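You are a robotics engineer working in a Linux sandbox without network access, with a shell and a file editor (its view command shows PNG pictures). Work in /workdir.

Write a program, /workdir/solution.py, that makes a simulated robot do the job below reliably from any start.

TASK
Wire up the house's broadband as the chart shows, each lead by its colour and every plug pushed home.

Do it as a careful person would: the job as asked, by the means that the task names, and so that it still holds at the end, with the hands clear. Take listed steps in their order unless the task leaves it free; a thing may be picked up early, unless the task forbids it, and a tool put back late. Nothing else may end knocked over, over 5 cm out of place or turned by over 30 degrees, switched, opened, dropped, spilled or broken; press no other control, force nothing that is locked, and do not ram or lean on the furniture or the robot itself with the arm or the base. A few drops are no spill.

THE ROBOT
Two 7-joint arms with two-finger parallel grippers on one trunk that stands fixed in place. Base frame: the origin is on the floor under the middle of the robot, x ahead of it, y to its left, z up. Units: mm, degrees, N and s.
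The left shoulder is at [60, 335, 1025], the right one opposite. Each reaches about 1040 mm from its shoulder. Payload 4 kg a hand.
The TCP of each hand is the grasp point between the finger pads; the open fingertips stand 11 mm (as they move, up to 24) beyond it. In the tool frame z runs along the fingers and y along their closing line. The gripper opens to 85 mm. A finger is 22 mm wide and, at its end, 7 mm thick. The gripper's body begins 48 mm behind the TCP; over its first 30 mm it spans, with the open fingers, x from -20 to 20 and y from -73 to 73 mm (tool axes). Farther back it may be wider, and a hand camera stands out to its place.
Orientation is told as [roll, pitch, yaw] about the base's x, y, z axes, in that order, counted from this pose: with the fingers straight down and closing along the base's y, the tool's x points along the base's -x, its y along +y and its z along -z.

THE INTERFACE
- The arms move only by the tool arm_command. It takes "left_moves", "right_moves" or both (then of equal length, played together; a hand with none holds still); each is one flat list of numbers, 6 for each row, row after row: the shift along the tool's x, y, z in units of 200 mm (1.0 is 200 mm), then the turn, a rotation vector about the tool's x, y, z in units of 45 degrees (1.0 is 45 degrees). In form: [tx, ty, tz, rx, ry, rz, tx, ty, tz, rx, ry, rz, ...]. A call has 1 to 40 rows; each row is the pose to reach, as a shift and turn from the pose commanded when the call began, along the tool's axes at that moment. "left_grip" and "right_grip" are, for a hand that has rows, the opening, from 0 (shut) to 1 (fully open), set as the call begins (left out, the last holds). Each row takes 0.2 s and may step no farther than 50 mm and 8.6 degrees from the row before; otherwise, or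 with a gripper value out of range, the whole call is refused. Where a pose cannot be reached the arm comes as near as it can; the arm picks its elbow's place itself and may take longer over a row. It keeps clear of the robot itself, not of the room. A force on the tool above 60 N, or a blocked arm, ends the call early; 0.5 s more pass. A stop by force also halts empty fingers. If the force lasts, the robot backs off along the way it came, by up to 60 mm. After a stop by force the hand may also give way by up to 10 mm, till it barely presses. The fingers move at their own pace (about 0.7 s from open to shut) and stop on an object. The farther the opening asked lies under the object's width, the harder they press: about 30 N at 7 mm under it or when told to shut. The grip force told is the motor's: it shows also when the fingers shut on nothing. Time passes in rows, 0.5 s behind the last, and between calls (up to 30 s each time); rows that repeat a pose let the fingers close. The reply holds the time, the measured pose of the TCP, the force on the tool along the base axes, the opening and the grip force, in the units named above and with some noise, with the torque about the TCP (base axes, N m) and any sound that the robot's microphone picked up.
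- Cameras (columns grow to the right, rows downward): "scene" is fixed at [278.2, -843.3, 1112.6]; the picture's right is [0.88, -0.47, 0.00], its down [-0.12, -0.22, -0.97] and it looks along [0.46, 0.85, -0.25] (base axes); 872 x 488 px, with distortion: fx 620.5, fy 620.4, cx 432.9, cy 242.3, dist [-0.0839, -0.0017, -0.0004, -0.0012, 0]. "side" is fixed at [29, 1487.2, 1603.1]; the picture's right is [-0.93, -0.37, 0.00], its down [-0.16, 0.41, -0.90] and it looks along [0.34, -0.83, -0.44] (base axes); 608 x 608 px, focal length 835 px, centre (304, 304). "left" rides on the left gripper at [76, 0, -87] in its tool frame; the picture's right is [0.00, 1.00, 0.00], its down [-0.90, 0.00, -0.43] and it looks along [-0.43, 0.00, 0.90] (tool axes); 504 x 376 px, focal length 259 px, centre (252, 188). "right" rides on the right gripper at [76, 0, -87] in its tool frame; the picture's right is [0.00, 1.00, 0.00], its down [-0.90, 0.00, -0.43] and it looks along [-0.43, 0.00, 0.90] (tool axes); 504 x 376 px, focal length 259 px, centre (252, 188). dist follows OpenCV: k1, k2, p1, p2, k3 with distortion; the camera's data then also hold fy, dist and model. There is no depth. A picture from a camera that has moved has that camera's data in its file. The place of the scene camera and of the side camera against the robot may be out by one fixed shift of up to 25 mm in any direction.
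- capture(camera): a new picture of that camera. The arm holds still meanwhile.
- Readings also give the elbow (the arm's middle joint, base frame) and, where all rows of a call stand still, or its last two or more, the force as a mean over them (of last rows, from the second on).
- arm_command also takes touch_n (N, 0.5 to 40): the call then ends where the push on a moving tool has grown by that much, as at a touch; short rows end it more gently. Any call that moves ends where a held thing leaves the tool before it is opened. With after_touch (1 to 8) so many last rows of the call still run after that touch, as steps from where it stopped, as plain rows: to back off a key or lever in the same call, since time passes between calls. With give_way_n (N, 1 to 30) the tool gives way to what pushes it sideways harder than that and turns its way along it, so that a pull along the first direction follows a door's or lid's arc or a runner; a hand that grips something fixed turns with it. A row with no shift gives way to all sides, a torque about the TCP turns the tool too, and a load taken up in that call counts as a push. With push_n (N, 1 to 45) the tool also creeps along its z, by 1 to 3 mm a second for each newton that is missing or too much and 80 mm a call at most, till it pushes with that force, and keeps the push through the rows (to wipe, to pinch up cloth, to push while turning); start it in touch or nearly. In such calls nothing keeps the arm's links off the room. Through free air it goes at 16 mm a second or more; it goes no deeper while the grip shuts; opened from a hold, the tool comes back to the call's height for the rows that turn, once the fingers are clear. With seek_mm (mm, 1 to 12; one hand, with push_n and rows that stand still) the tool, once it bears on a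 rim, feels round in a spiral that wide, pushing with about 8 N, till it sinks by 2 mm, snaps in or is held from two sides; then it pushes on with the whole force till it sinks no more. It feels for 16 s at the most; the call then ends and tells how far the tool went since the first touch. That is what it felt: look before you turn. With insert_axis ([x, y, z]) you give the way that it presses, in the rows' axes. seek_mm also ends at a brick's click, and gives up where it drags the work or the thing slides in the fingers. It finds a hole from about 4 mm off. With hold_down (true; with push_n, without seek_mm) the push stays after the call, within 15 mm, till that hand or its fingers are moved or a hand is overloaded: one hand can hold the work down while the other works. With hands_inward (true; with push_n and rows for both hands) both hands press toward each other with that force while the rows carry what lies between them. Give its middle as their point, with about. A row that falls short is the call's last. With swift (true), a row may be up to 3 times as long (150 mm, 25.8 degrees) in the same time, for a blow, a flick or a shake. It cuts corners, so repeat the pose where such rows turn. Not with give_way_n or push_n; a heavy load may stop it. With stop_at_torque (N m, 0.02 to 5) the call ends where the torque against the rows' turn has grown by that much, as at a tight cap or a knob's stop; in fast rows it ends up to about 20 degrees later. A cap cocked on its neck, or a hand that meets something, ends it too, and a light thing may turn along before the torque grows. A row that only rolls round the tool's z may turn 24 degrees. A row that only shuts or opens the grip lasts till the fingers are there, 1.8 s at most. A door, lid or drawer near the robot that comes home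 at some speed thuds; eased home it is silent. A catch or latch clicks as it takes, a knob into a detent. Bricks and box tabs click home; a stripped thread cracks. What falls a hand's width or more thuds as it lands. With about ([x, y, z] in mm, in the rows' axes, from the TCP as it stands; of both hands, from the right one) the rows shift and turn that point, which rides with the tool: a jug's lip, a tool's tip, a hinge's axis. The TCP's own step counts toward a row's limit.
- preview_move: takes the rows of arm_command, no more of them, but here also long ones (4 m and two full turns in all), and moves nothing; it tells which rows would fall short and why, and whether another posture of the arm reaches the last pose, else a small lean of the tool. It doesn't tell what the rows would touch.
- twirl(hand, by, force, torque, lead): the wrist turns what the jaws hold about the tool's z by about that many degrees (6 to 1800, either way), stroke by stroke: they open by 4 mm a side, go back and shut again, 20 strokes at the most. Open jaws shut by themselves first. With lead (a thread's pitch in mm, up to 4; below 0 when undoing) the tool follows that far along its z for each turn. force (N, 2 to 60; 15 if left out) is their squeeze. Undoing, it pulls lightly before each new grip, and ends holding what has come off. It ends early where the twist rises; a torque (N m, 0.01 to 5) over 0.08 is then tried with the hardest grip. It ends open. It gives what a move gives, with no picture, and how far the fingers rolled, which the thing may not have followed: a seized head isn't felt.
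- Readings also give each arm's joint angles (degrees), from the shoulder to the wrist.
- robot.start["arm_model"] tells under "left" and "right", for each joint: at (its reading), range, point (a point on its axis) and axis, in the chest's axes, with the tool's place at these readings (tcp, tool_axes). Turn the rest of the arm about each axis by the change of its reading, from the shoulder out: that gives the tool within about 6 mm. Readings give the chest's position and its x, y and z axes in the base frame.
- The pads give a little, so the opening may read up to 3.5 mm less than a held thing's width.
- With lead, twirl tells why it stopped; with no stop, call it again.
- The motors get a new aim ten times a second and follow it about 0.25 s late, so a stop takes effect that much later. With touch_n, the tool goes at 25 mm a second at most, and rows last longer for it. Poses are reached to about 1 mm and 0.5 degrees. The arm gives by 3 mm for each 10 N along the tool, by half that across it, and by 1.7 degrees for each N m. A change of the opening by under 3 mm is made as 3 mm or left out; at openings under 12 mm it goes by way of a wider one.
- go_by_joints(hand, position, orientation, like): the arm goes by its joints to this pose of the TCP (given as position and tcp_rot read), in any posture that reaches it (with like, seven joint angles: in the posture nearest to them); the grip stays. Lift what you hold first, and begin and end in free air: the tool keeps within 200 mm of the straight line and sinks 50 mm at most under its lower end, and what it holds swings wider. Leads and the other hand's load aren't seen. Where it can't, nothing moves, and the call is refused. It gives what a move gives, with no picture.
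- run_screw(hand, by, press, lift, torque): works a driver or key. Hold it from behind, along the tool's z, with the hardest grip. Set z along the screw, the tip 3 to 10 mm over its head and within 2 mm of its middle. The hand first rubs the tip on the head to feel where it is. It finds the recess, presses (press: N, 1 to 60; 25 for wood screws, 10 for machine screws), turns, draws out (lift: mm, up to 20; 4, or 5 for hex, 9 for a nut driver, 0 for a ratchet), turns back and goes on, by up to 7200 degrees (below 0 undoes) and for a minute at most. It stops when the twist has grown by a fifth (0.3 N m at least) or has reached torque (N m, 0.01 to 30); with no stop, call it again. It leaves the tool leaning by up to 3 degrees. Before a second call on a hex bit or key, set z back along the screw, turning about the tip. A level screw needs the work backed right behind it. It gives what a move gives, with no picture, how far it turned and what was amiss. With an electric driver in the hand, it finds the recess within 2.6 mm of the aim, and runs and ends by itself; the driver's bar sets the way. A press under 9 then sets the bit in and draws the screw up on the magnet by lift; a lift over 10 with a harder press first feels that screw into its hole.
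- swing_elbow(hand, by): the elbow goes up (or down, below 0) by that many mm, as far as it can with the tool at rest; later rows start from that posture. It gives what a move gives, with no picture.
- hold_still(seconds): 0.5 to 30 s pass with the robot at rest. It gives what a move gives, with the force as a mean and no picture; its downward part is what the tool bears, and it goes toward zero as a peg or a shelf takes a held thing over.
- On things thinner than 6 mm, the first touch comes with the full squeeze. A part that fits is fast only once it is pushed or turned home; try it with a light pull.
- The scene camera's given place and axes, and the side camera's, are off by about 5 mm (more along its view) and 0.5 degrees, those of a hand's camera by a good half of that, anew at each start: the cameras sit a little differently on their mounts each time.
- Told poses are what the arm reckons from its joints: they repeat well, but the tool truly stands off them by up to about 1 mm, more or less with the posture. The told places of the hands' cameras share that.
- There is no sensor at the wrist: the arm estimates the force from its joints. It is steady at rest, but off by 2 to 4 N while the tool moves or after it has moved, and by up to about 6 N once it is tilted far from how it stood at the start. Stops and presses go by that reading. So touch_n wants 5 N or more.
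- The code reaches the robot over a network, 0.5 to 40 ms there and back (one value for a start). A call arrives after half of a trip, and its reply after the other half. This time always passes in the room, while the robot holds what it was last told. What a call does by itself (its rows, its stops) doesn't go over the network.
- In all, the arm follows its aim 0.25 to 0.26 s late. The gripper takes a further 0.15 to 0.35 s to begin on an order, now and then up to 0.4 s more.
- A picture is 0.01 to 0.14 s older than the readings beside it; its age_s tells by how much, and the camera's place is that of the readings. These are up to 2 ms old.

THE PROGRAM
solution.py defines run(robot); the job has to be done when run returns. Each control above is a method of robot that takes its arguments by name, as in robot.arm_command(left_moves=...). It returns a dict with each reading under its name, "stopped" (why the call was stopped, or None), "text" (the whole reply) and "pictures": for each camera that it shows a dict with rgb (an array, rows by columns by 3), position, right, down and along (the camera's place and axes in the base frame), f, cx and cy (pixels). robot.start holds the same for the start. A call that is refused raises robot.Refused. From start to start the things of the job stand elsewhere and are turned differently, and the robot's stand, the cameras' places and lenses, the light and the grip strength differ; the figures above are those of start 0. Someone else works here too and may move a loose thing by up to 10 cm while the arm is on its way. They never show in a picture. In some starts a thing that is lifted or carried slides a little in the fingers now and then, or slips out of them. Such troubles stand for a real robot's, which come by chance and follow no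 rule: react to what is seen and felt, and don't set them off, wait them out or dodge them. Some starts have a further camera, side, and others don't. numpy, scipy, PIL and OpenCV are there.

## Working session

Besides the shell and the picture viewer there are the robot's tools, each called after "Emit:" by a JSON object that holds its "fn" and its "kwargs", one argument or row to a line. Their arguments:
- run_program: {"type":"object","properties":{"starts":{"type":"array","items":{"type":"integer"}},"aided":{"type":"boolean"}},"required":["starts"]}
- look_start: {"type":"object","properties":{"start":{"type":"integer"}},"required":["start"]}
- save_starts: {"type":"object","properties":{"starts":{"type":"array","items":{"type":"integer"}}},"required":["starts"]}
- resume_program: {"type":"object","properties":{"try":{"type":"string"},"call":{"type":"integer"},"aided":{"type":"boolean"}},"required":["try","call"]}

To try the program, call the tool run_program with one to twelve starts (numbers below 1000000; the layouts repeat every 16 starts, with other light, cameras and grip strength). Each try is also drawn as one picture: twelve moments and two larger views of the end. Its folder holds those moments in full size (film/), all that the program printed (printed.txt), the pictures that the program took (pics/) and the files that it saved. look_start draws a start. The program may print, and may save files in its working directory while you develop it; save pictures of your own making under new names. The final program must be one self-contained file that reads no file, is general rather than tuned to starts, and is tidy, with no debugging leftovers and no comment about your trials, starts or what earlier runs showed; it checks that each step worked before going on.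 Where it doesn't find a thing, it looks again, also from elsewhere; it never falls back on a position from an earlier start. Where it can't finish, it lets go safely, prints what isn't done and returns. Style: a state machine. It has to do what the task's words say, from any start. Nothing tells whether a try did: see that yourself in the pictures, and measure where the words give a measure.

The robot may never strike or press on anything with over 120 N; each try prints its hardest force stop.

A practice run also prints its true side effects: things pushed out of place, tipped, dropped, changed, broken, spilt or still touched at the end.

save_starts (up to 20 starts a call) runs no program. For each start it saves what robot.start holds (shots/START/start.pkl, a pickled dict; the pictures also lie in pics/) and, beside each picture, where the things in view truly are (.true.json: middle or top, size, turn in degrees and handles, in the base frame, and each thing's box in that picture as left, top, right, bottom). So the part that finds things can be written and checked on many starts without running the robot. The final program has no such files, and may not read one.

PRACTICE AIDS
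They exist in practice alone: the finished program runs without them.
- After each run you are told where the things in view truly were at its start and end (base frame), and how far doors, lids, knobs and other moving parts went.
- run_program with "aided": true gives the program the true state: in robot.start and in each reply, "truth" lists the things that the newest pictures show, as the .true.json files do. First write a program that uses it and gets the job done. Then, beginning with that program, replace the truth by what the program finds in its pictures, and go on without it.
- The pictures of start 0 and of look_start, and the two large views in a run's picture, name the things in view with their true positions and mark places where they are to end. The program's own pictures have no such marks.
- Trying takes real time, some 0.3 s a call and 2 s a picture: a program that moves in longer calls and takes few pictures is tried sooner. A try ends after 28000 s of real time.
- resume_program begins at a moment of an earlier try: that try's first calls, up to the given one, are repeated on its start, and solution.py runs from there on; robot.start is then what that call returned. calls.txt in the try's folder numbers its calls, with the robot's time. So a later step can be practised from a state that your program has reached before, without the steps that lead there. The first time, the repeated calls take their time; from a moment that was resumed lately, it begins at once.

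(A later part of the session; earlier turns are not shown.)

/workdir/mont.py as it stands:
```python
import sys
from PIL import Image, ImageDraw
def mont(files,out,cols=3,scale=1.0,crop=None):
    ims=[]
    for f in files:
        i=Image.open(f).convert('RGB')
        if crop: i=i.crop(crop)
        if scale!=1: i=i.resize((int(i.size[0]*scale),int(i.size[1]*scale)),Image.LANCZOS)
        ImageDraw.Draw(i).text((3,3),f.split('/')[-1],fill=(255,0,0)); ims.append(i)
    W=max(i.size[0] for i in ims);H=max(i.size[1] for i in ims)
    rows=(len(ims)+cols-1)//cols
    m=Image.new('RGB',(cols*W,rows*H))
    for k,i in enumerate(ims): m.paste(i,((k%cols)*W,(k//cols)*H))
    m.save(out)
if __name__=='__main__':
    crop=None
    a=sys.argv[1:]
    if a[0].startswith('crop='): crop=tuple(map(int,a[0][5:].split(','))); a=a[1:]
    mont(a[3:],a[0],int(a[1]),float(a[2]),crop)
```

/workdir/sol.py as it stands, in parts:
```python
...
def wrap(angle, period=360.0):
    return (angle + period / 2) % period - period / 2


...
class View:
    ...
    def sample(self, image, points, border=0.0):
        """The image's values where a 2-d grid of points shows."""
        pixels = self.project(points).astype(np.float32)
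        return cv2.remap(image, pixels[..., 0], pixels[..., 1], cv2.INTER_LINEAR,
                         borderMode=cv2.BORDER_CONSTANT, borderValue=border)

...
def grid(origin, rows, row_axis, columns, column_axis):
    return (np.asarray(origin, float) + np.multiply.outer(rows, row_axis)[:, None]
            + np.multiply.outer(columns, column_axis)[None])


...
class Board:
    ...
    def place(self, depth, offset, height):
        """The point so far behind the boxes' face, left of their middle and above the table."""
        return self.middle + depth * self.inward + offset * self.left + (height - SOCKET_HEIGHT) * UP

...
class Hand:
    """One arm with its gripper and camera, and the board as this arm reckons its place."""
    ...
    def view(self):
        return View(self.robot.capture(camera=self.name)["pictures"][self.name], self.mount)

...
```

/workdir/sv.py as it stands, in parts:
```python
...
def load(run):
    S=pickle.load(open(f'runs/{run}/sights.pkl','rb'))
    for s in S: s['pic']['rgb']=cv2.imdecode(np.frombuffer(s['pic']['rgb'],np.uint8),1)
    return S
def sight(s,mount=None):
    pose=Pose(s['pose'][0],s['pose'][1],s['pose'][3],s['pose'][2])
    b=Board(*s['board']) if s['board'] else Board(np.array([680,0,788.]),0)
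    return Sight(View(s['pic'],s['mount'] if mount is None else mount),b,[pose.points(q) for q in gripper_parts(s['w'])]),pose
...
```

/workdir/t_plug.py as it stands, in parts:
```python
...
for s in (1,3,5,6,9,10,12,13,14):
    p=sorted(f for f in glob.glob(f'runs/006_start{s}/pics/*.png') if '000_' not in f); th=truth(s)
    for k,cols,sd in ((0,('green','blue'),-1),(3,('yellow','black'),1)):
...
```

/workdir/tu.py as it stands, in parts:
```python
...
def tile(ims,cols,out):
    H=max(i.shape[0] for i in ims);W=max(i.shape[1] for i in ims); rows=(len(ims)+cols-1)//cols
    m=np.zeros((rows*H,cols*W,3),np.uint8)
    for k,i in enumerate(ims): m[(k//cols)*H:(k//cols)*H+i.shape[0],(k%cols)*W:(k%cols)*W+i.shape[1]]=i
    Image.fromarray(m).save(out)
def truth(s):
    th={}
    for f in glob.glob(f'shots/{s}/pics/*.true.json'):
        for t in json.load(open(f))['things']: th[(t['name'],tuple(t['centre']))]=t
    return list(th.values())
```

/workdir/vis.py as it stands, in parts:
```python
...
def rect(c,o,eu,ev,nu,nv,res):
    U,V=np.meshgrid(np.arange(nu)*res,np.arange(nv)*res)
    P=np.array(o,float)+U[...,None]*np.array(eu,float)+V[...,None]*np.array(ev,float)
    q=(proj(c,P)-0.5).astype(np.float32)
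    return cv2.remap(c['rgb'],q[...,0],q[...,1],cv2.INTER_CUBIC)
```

View /workdir/view/a.png

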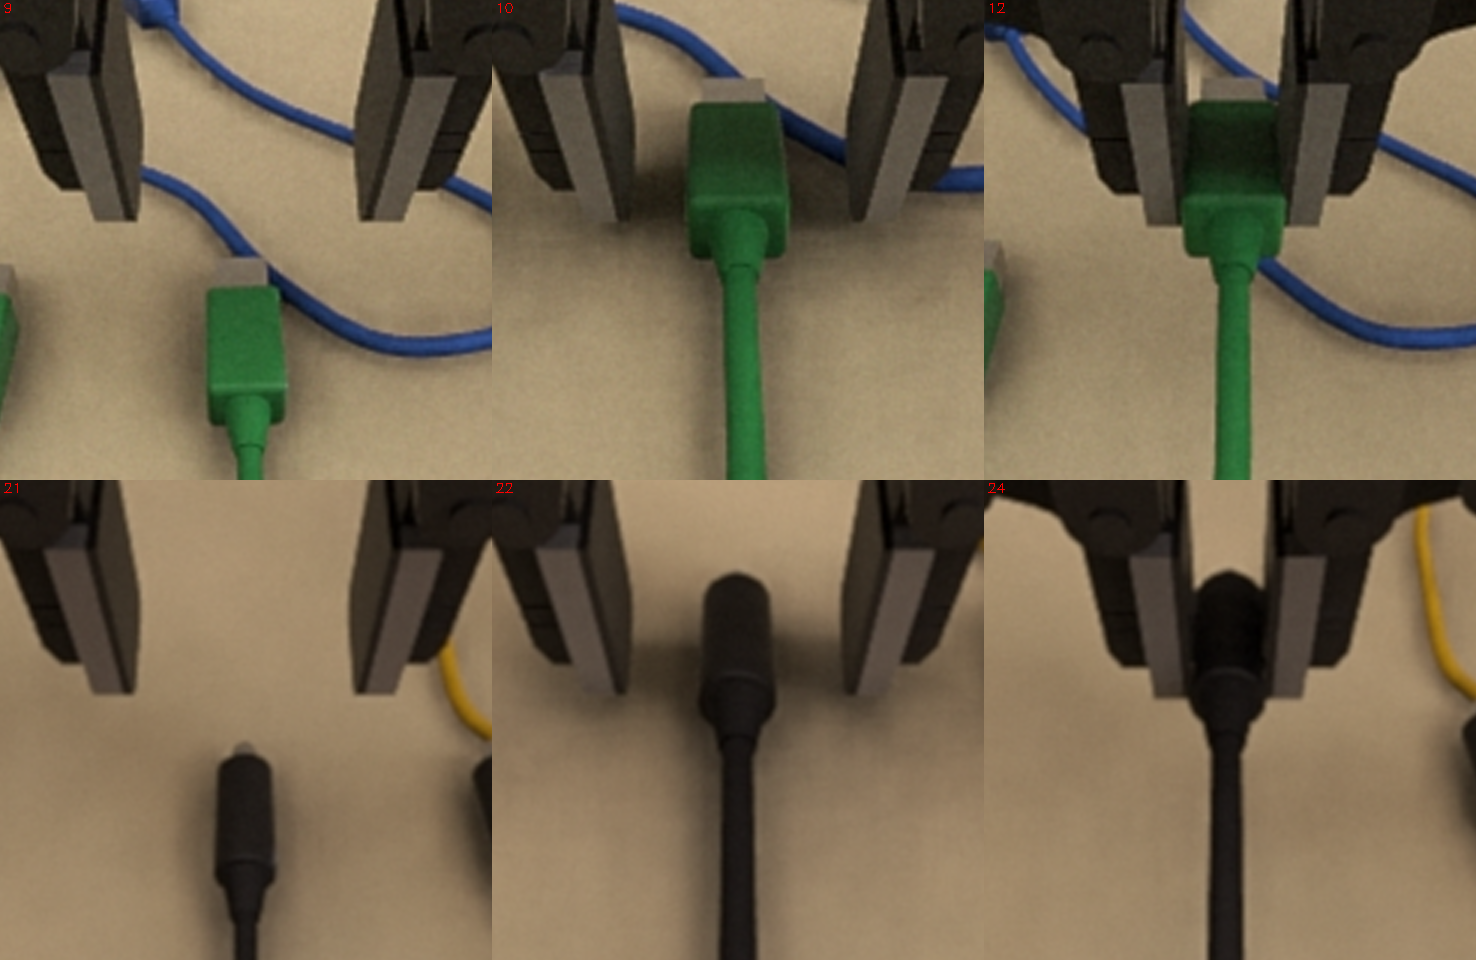

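View /workdir/view/b.png

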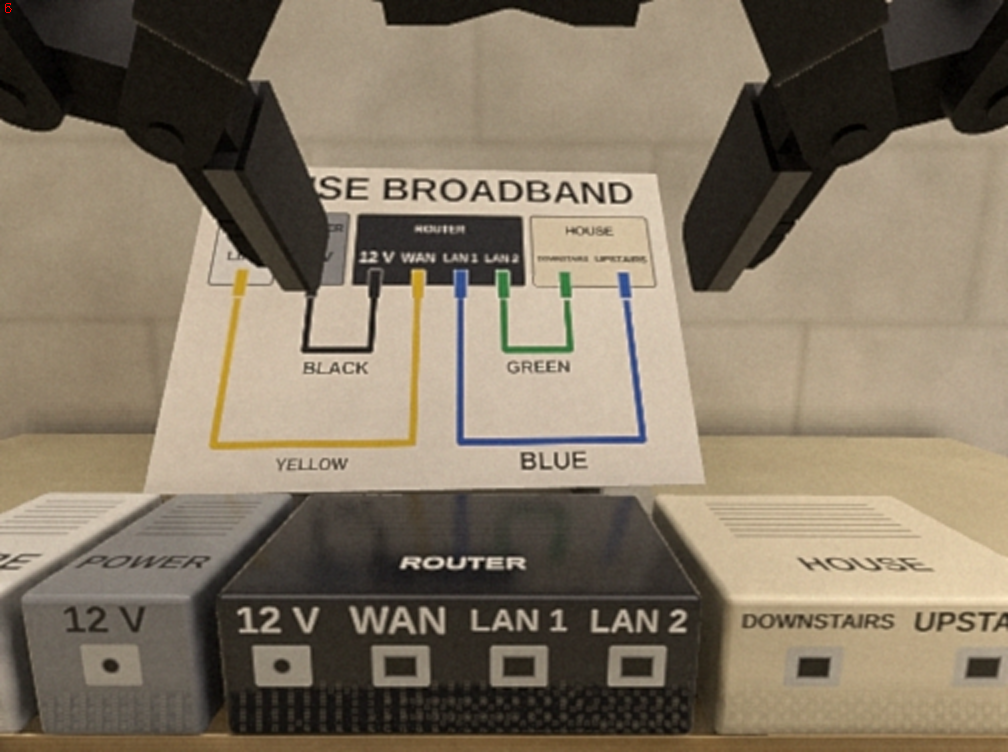

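```bash
cd /workdir && cat kin.py; tail -4 runs/007_start6/calls.txt | cut -c1-600; python3 - <<'EOF'
import pickle,numpy as np
np.set_printoptions(suppress=True,precision=2,linewidth=200)
s=pickle.load(open('shots/0/start.pkl','rb'))
print(s.keys())
for h in ('left','right'):
    m=s['arm_model'][h]
    for k,v in m.items(): print(h,k,np.array(v).round(2).tolist())
EOF
```

```text
import numpy as np
from scipy.spatial.transform import Rotation as Rot
from lib0 import rpy
class Arm:
    def __init__(s,start,h):
        m=start['arm_model'][h]; s.at=np.array(m['at']); s.rng=np.array(m['range']); c=np.array(start['chest position'])
        s.pt=np.array(m['point'])+c; s.ax=np.array(m['axis']); s.ax/=np.linalg.norm(s.ax,axis=1)[:,None]
        s.tcp=np.array(m['tcp'])+c; s.R=np.array(m['tool_axes']).T
    def fk(s,q):
        R=np.eye(3);t=np.zeros(3);P=[];A=[]
        for i in range(7):
            P.append(R@s.pt[i]+t);A.append(R@s.ax[i])
            Q=Rot.from_rotvec(A[-1]*np.radians(q[i]-s.at[i])).as_matrix()
            R=Q@R;t=Q@(t-P[-1])+P[-1]
        return R@s.tcp+t,R@s.R,np.array(P),np.array(A)
    def ik(s,p,R,q,swivel,n=60):
        from scipy.optimize import least_squares
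        def f(q):
            t,Q,P,A=s.fk(q)
            u=P[5]-P[1];u/=np.linalg.norm(u); e=P[3]-P[1]; up=np.array([0,0,1.]);up-=u*(up@u);up/=np.linalg.norm(up); out=np.cross(up,u)*np.sign(P[1][1])
            sw=np.degrees(np.arctan2(e@out,e@up))
            return np.r_[t-p,Rot.from_matrix(R.T@Q).as_rotvec(degrees=True)*3,sw-swivel]
        r=least_squares(f,q); return r.x,np.linalg.norm(r.fun)
41 70.3 s capture
42 72.2 s arm_command
43 72.2 s capture
44 74.4 s arm_command
dict_keys(['stopped', 'text', 'time_s', 'left_position', 'left_tcp_rot', 'left_force', 'left_moment', 'left_grip_width', 'left_grip_force', 'left_joint angles', 'left_elbow', 'right_position', 'right_tcp_rot', 'right_force', 'right_moment', 'right_grip_width', 'right_grip_force', 'right_joint angles', 'right_elbow', 'chest position', 'chest axes', 'pictures', 'arm_model'])
left at [-2.41, 19.9, -21.46, 81.87, 7.32, 79.63, 160.86]
left range [[-175.0, 175.0], [-126.0, 126.0], [-175.0, 175.0], [2.0, 145.0], [-175.0, 175.0], [-117.0, 117.0], [-175.0, 175.0]]
left point [[60.0, 330.0, -128.4], [59.8, 335.4, 0.0], [131.0, 344.7, 197.8], [200.6, 341.7, 396.4], [392.3, 268.3, 359.6], [490.6, 233.9, 340.5], [490.5, 233.9, 173.0]]
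left axis [[0.0, 0.0, -1.0], [-0.04, 1.0, 0.0], [0.34, 0.01, 0.94], [0.3, 0.94, -0.12], [0.93, -0.32, -0.18], [0.33, 0.94, 0.0], [-0.0, 0.0, -1.0]]Traceback (most recent call last):
  File "<stdin>", line 7, in <module>
numpy._core._exceptions._UFuncOutputCastingError: Cannot cast ufunc 'multiply' output from dtype('float64') to dtype('bool') with casting rule 'same_kind'
```

```bash
cd /workdir
cat vis.py; ls runs/006_start1/pics | grep png | tr '\n' ' '; python3 - <<'EOF'
from tu import *
for s in range(16):
    T=truth(s); o=[]
    for c in ('yellow','black','green','blue'):
        o.append(c[:3]+' '+' '.join(f"({t['centre'][0]:.0f},{t['centre'][1]:.0f},{wrap(t['yaw']+90):.0f},h{t['foot_top_z'][1]-t['foot_top_z'][0]:.0f})" for t in T if t['name']==c+' plug'))
    ch=[t for t in T if 'chart' in t['name']]
    print(s,' | '.join(o),'| chart',[(t['centre'][:2],t['yaw']) for t in ch][:1])
print({t['name'] for s in range(16) for t in truth(s)})
EOF
```

```text
import numpy as np, json, cv2
from PIL import Image
def load(p):
    p=p.replace('.png','')
    c=json.load(open(p+'.json')); c={k:(np.array(v) if isinstance(v,list) else v) for k,v in c.items()}
    c['rgb']=np.array(Image.open(p+'.png').convert('RGB')); return c
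def proj(c,P):
    d=np.asarray(P,float)-c['position']; z=d@c['along']
    return np.stack([c['cx']+c['f']*(d@c['right'])/z, c['cy']+c['f']*(d@c['down'])/z],-1)
def ray(c,u,v):
    d=c['along']+c['right']*(u-c['cx'])/c['f']+c['down']*(v-c['cy'])/c['f']; return d/np.linalg.norm(d)
def tri(obs):
    A=np.zeros((3,3));b=np.zeros(3)
    for c,u,v in obs:
        d=ray(c,u,v);M=np.eye(3)-np.outer(d,d);A+=M;b+=M@c['position']
    P=np.linalg.solve(A,b); return P,[np.round(proj(c,P)-[u,v],1) for c,u,v in obs]
def rect(c,o,eu,ev,nu,nv,res):
    U,V=np.meshgrid(np.arange(nu)*res,np.arange(nv)*res)
    P=np.array(o,float)+U[...,None]*np.array(eu,float)+V[...,None]*np.array(ev,float)
    q=(proj(c,P)-0.5).astype(np.float32)
    return cv2.remap(c['rgb'],q[...,0],q[...,1],cv2.INTER_CUBIC)
000_left.png 000_right.png 000_scene.png 000_side.png 003_right.png 005_right.png 008_right.png 012_left.png 014_left.png 017_left.png 0 yel (680,505,-67,h16) (694,447,85,h21) | bla (765,380,-16,h13) (747,325,-17,h13) | gre (633,-226,0,h13) (633,-284,0,h13) | blu (853,-372,-12,h13) (841,-429,-12,h13) | chart []
1 yel (687,458,-25,h13) (662,406,-25,h13) | bla (798,447,-13,h13) (785,391,-13,h13) | gre (779,-279,24,h13) (803,-333,24,h13) | blu (821,-395,31,h13) (851,-445,31,h13) | chart []
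2 yel (715,417,16,h13) (731,361,16,h13) | bla (747,294,32,h13) (778,245,32,h13) | gre (712,-443,3,h13) (714,-501,2,h13) | blu (826,-525,34,h13) (858,-574,34,h13) | chart []
3 yel (871,442,-19,h13) (852,387,-19,h13) | bla (751,374,-9,h13) (742,317,-9,h13) | gre (685,-329,3,h13) (688,-387,3,h13) | blu (847,-345,-9,h13) (838,-402,-9,h13) | chart []
4 yel (674,500,9,h13) (682,443,9,h13) | bla (765,387,-12,h13) (753,330,-12,h13) | gre (879,-281,17,h13) (896,-336,17,h13) | blu (824,-419,11,h13) (835,-476,11,h13) | chart []
5 yel (831,490,36,h13) (865,443,36,h13) | bla (731,382,-11,h14) (721,325,-11,h13) | gre (699,-312,11,h13) (710,-369,11,h13) | blu (859,-457,2,h13) (861,-515,2,h13) | chart []
6 yel (864,309,34,h13) (897,261,34,h13) | bla (684,325,-36,h13) (649,278,-36,h13) | gre (730,-380,4,h13) (733,-437,3,h16) | blu (863,-384,16,h13) (878,-440,16,h13) | chart []
7 yel (857,382,32,h13) (888,333,32,h13) | bla (626,370,17,h13) (643,315,17,h13) | gre (685,-343,5,h13) (690,-401,5,h13) | blu (841,-304,28,h13) (868,-356,28,h13) | chart []
8 yel (820,497,-17,h13) (803,442,-17,h13) | bla (781,383,32,h13) (812,334,32,h13) | gre (688,-305,-4,h13) (684,-363,-4,h13) | blu (665,-447,-29,h13) (637,-497,-29,h13) | chart []
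9 yel (691,517,-11,h13) (679,473,-2,h17) | bla (746,372,-35,h15) (714,330,-37,h15) | gre (802,-358,-3,h13) (799,-416,-3,h13) | blu (692,-449,-8,h13) (684,-507,-8,h13) | chart []
10 yel (630,524,39,h13) (667,479,39,h13) | bla (779,417,11,h13) (790,360,11,h13) | gre (882,-250,-24,h13) (859,-303,-24,h13) | blu (640,-302,-6,h13) (634,-360,-6,h13) | chart []
11 yel (751,405,18,h13) (769,350,18,h13) | bla (849,311,-35,h13) (816,263,-35,h13) | gre (729,-439,-12,h13) (717,-496,-12,h13) | blu (881,-447,16,h13) (897,-502,16,h13) | chart []
12 yel (774,480,-1,h13) (773,422,-1,h13) | bla (649,268,-38,h13) (614,223,-38,h13) | gre (705,-365,-31,h13) (675,-415,-31,h13) | blu (879,-360,35,h13) (913,-407,35,h13) | chart []
13 yel (865,561,-33,h13) (834,512,-33,h13) | bla (734,428,9,h13) (743,371,9,h13) | gre (863,-258,-33,h13) (831,-307,-33,h13) | blu (774,-424,-18,h13) (756,-479,-18,h13) | chart []
14 yel (872,487,34,h13) (905,439,34,h13) | bla (683,386,36,h13) (717,339,36,h13) | gre (664,-316,-1,h13) (662,-374,-1,h13) | blu (845,-445,38,h13) (880,-491,38,h13) | chart []
15 yel (775,472,-14,h13) (761,416,-14,h13) | bla (749,370,-11,h13) (738,313,-11,h13) | gre (626,-213,0,h13) (626,-271,0,h13) | blu (867,-380,1,h13) (868,-438,1,h13) | chart []
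{'yellow plug', 'blue lead', 'blue plug', 'black lead', 'green lead', 'yellow lead', 'black plug', 'green plug'}
```

```bash
cd /workdir && python3 - <<'EOF'
from tu import *
ims=[]
def top(c):  # x up, y left
    return vis.rect(c,[1050,700,744],[0,-1,0],[-1,0,0],560,250,2.5)
for s in (1,3,5,6,7,9,10,12,13,14):
    d=f'runs/006_start{s}/pics/'
    R=sorted(glob.glob(d+'0*_right.png'))[1:]; L=sorted(glob.glob(d+'0*_left.png'))[1:]
    im=top(vis.load(R[0]))
    if L: im[:,:280]=top(vis.load(L[0]))[:,:280]
    else: im[:,:280]=top(vis.load(d+'000_left.png'))[:,:280]
    im=np.ascontiguousarray(im); cv2.putText(im,str(s),(270,20),0,.7,(255,0,0),2); ims.append(im)
tile(ims,3,'view/a.png')
EOF
python3 mont.py view/b.png 2 1.5 shots/0/pics/000_left.png shots/0/pics/000_side.png
```

```text
(no output)
```

View /workdir/view/a.png

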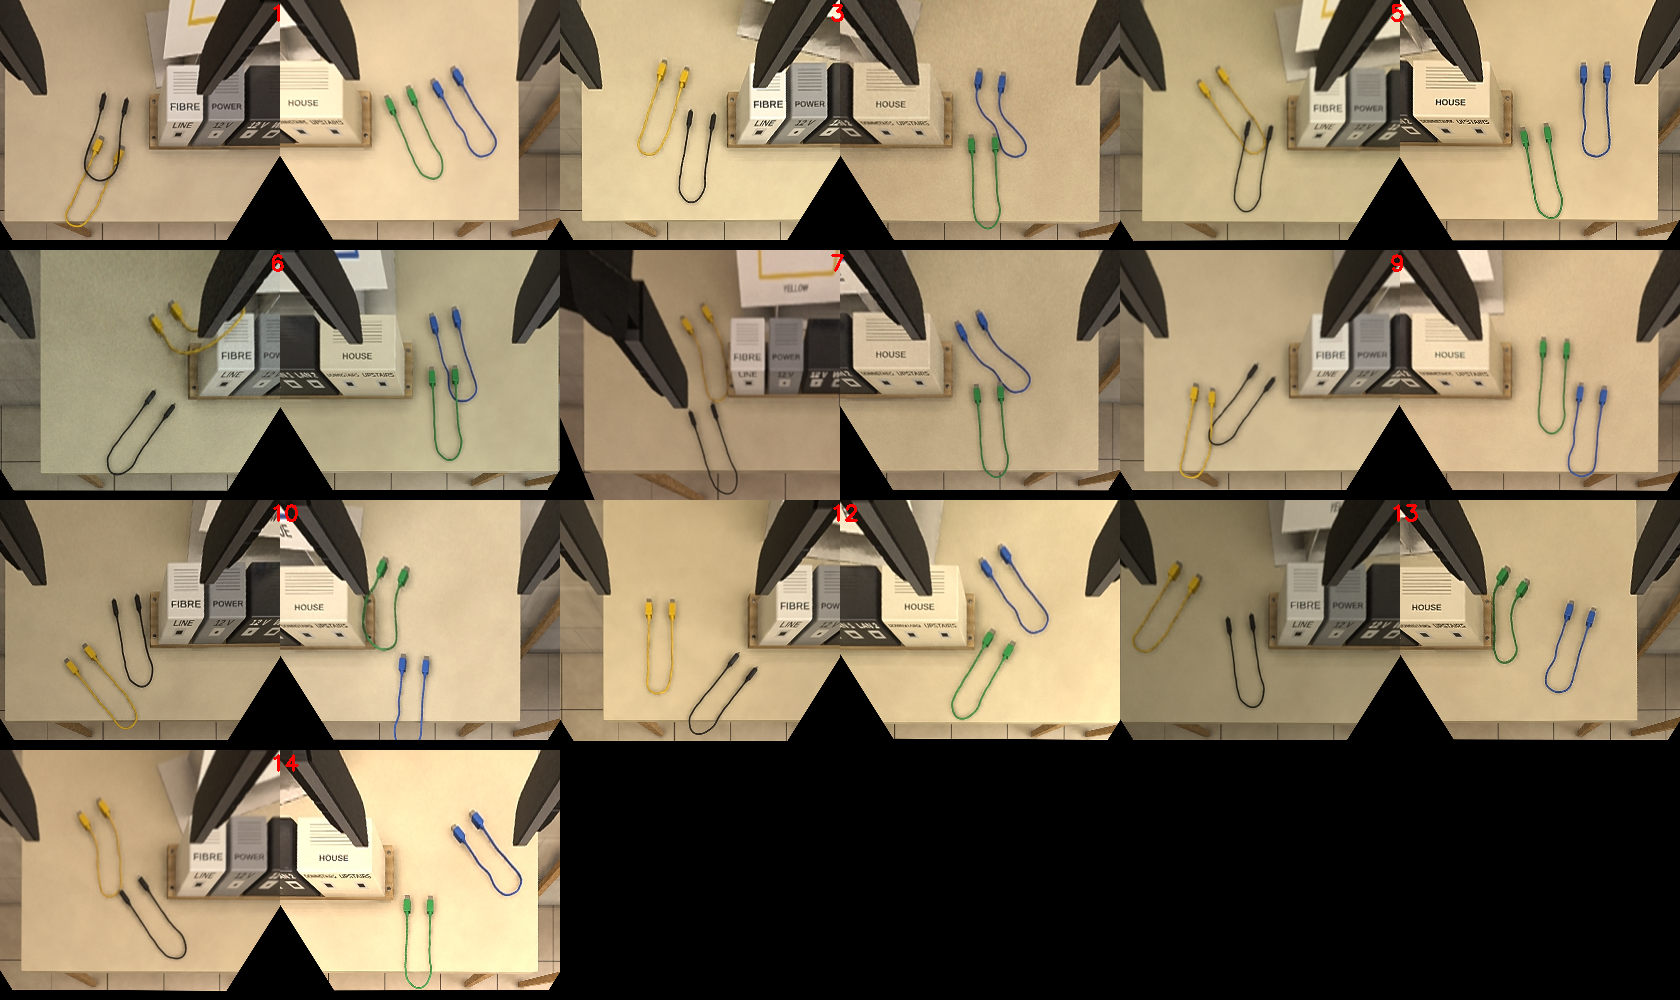

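View /workdir/view/b.png

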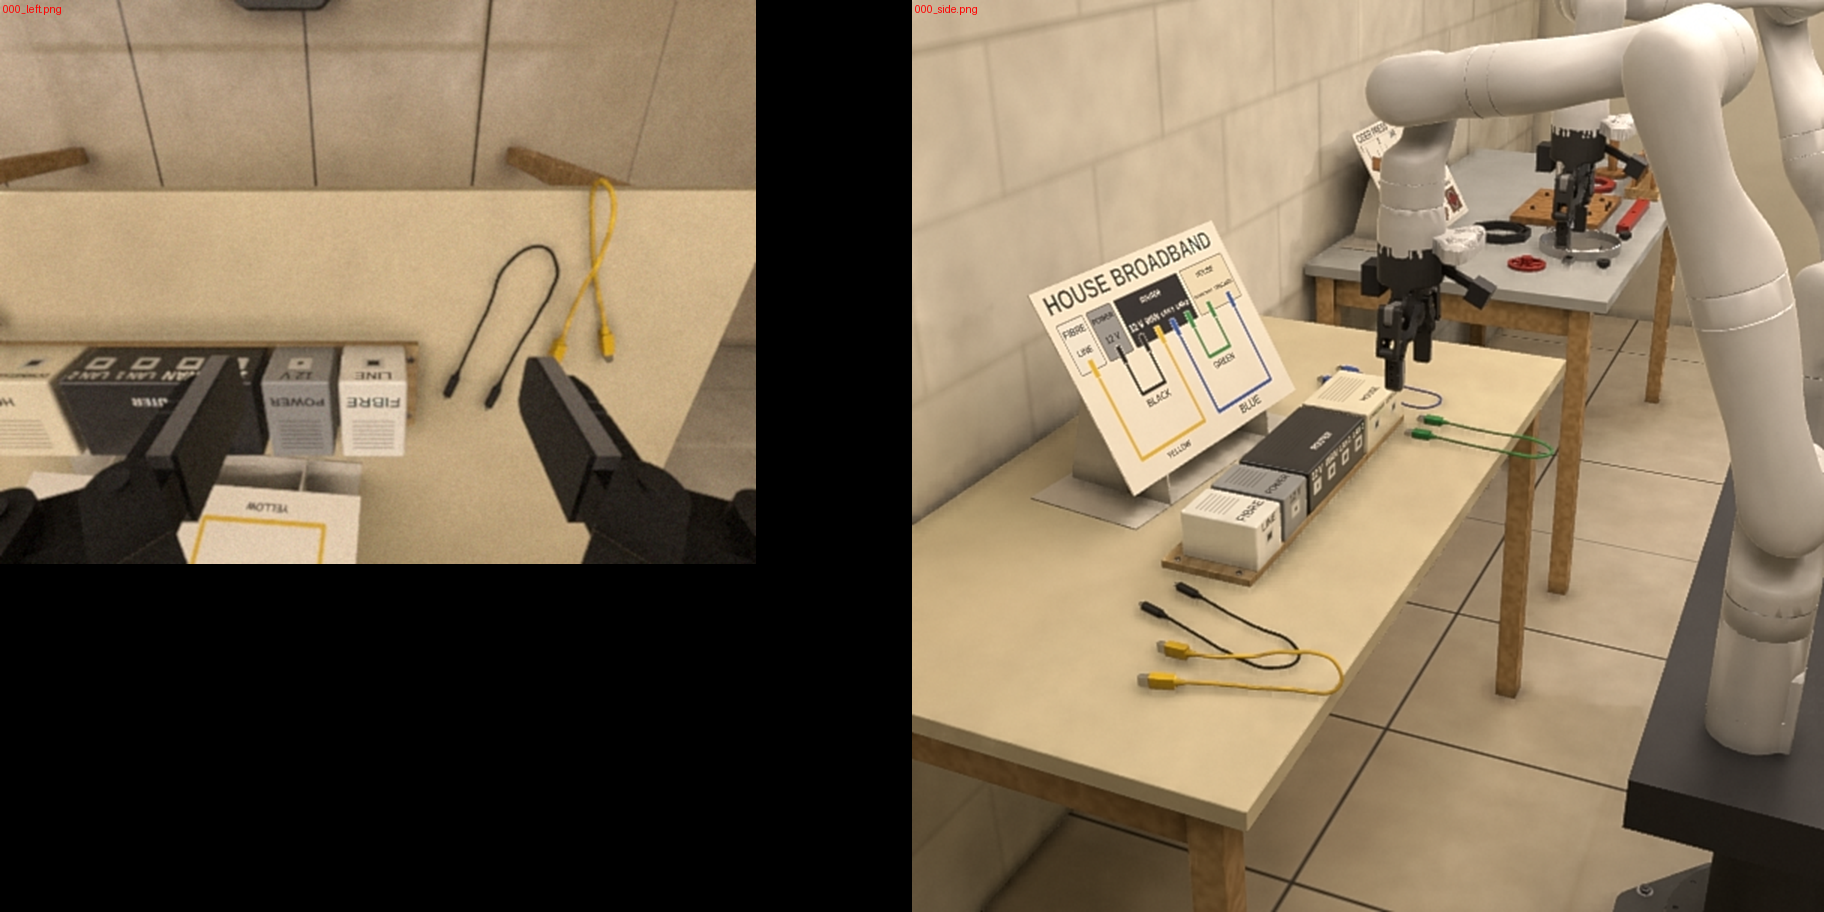

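```bash
cd /workdir && python3 - <<'EOF'
from sv import *
S=load('007_start7'); ims=[]
for i,y0 in ((4,-100),(5,-280),(18,150)):
    si,_=sight(S[i]); b=si.board
    g=grid(b.place(0,0,12),np.arange(30,-50,-.25),b.inward,np.arange(y0+160,y0-20,-.25) if y0!=150 else np.arange(320,140,-.25),b.left)
    if y0==-280: g=grid(b.place(0,0,12),np.arange(30,-50,-.25),b.inward,np.arange(-140,-320,-.25),b.left)
    im=si.view.sample(si.view.rgb,g)
    for d in range(0,-50,-10): cv2.line(im,(0,int((30-d)*4)),(30,int((30-d)*4)),(255,0,0),1)
    for k in range(0,720,80): cv2.line(im,(k,300),(k,320),(255,0,0),1)
    ims.append(im)
tile(ims,2,'view/a.png')
EOF
```

```text
(no output)
```

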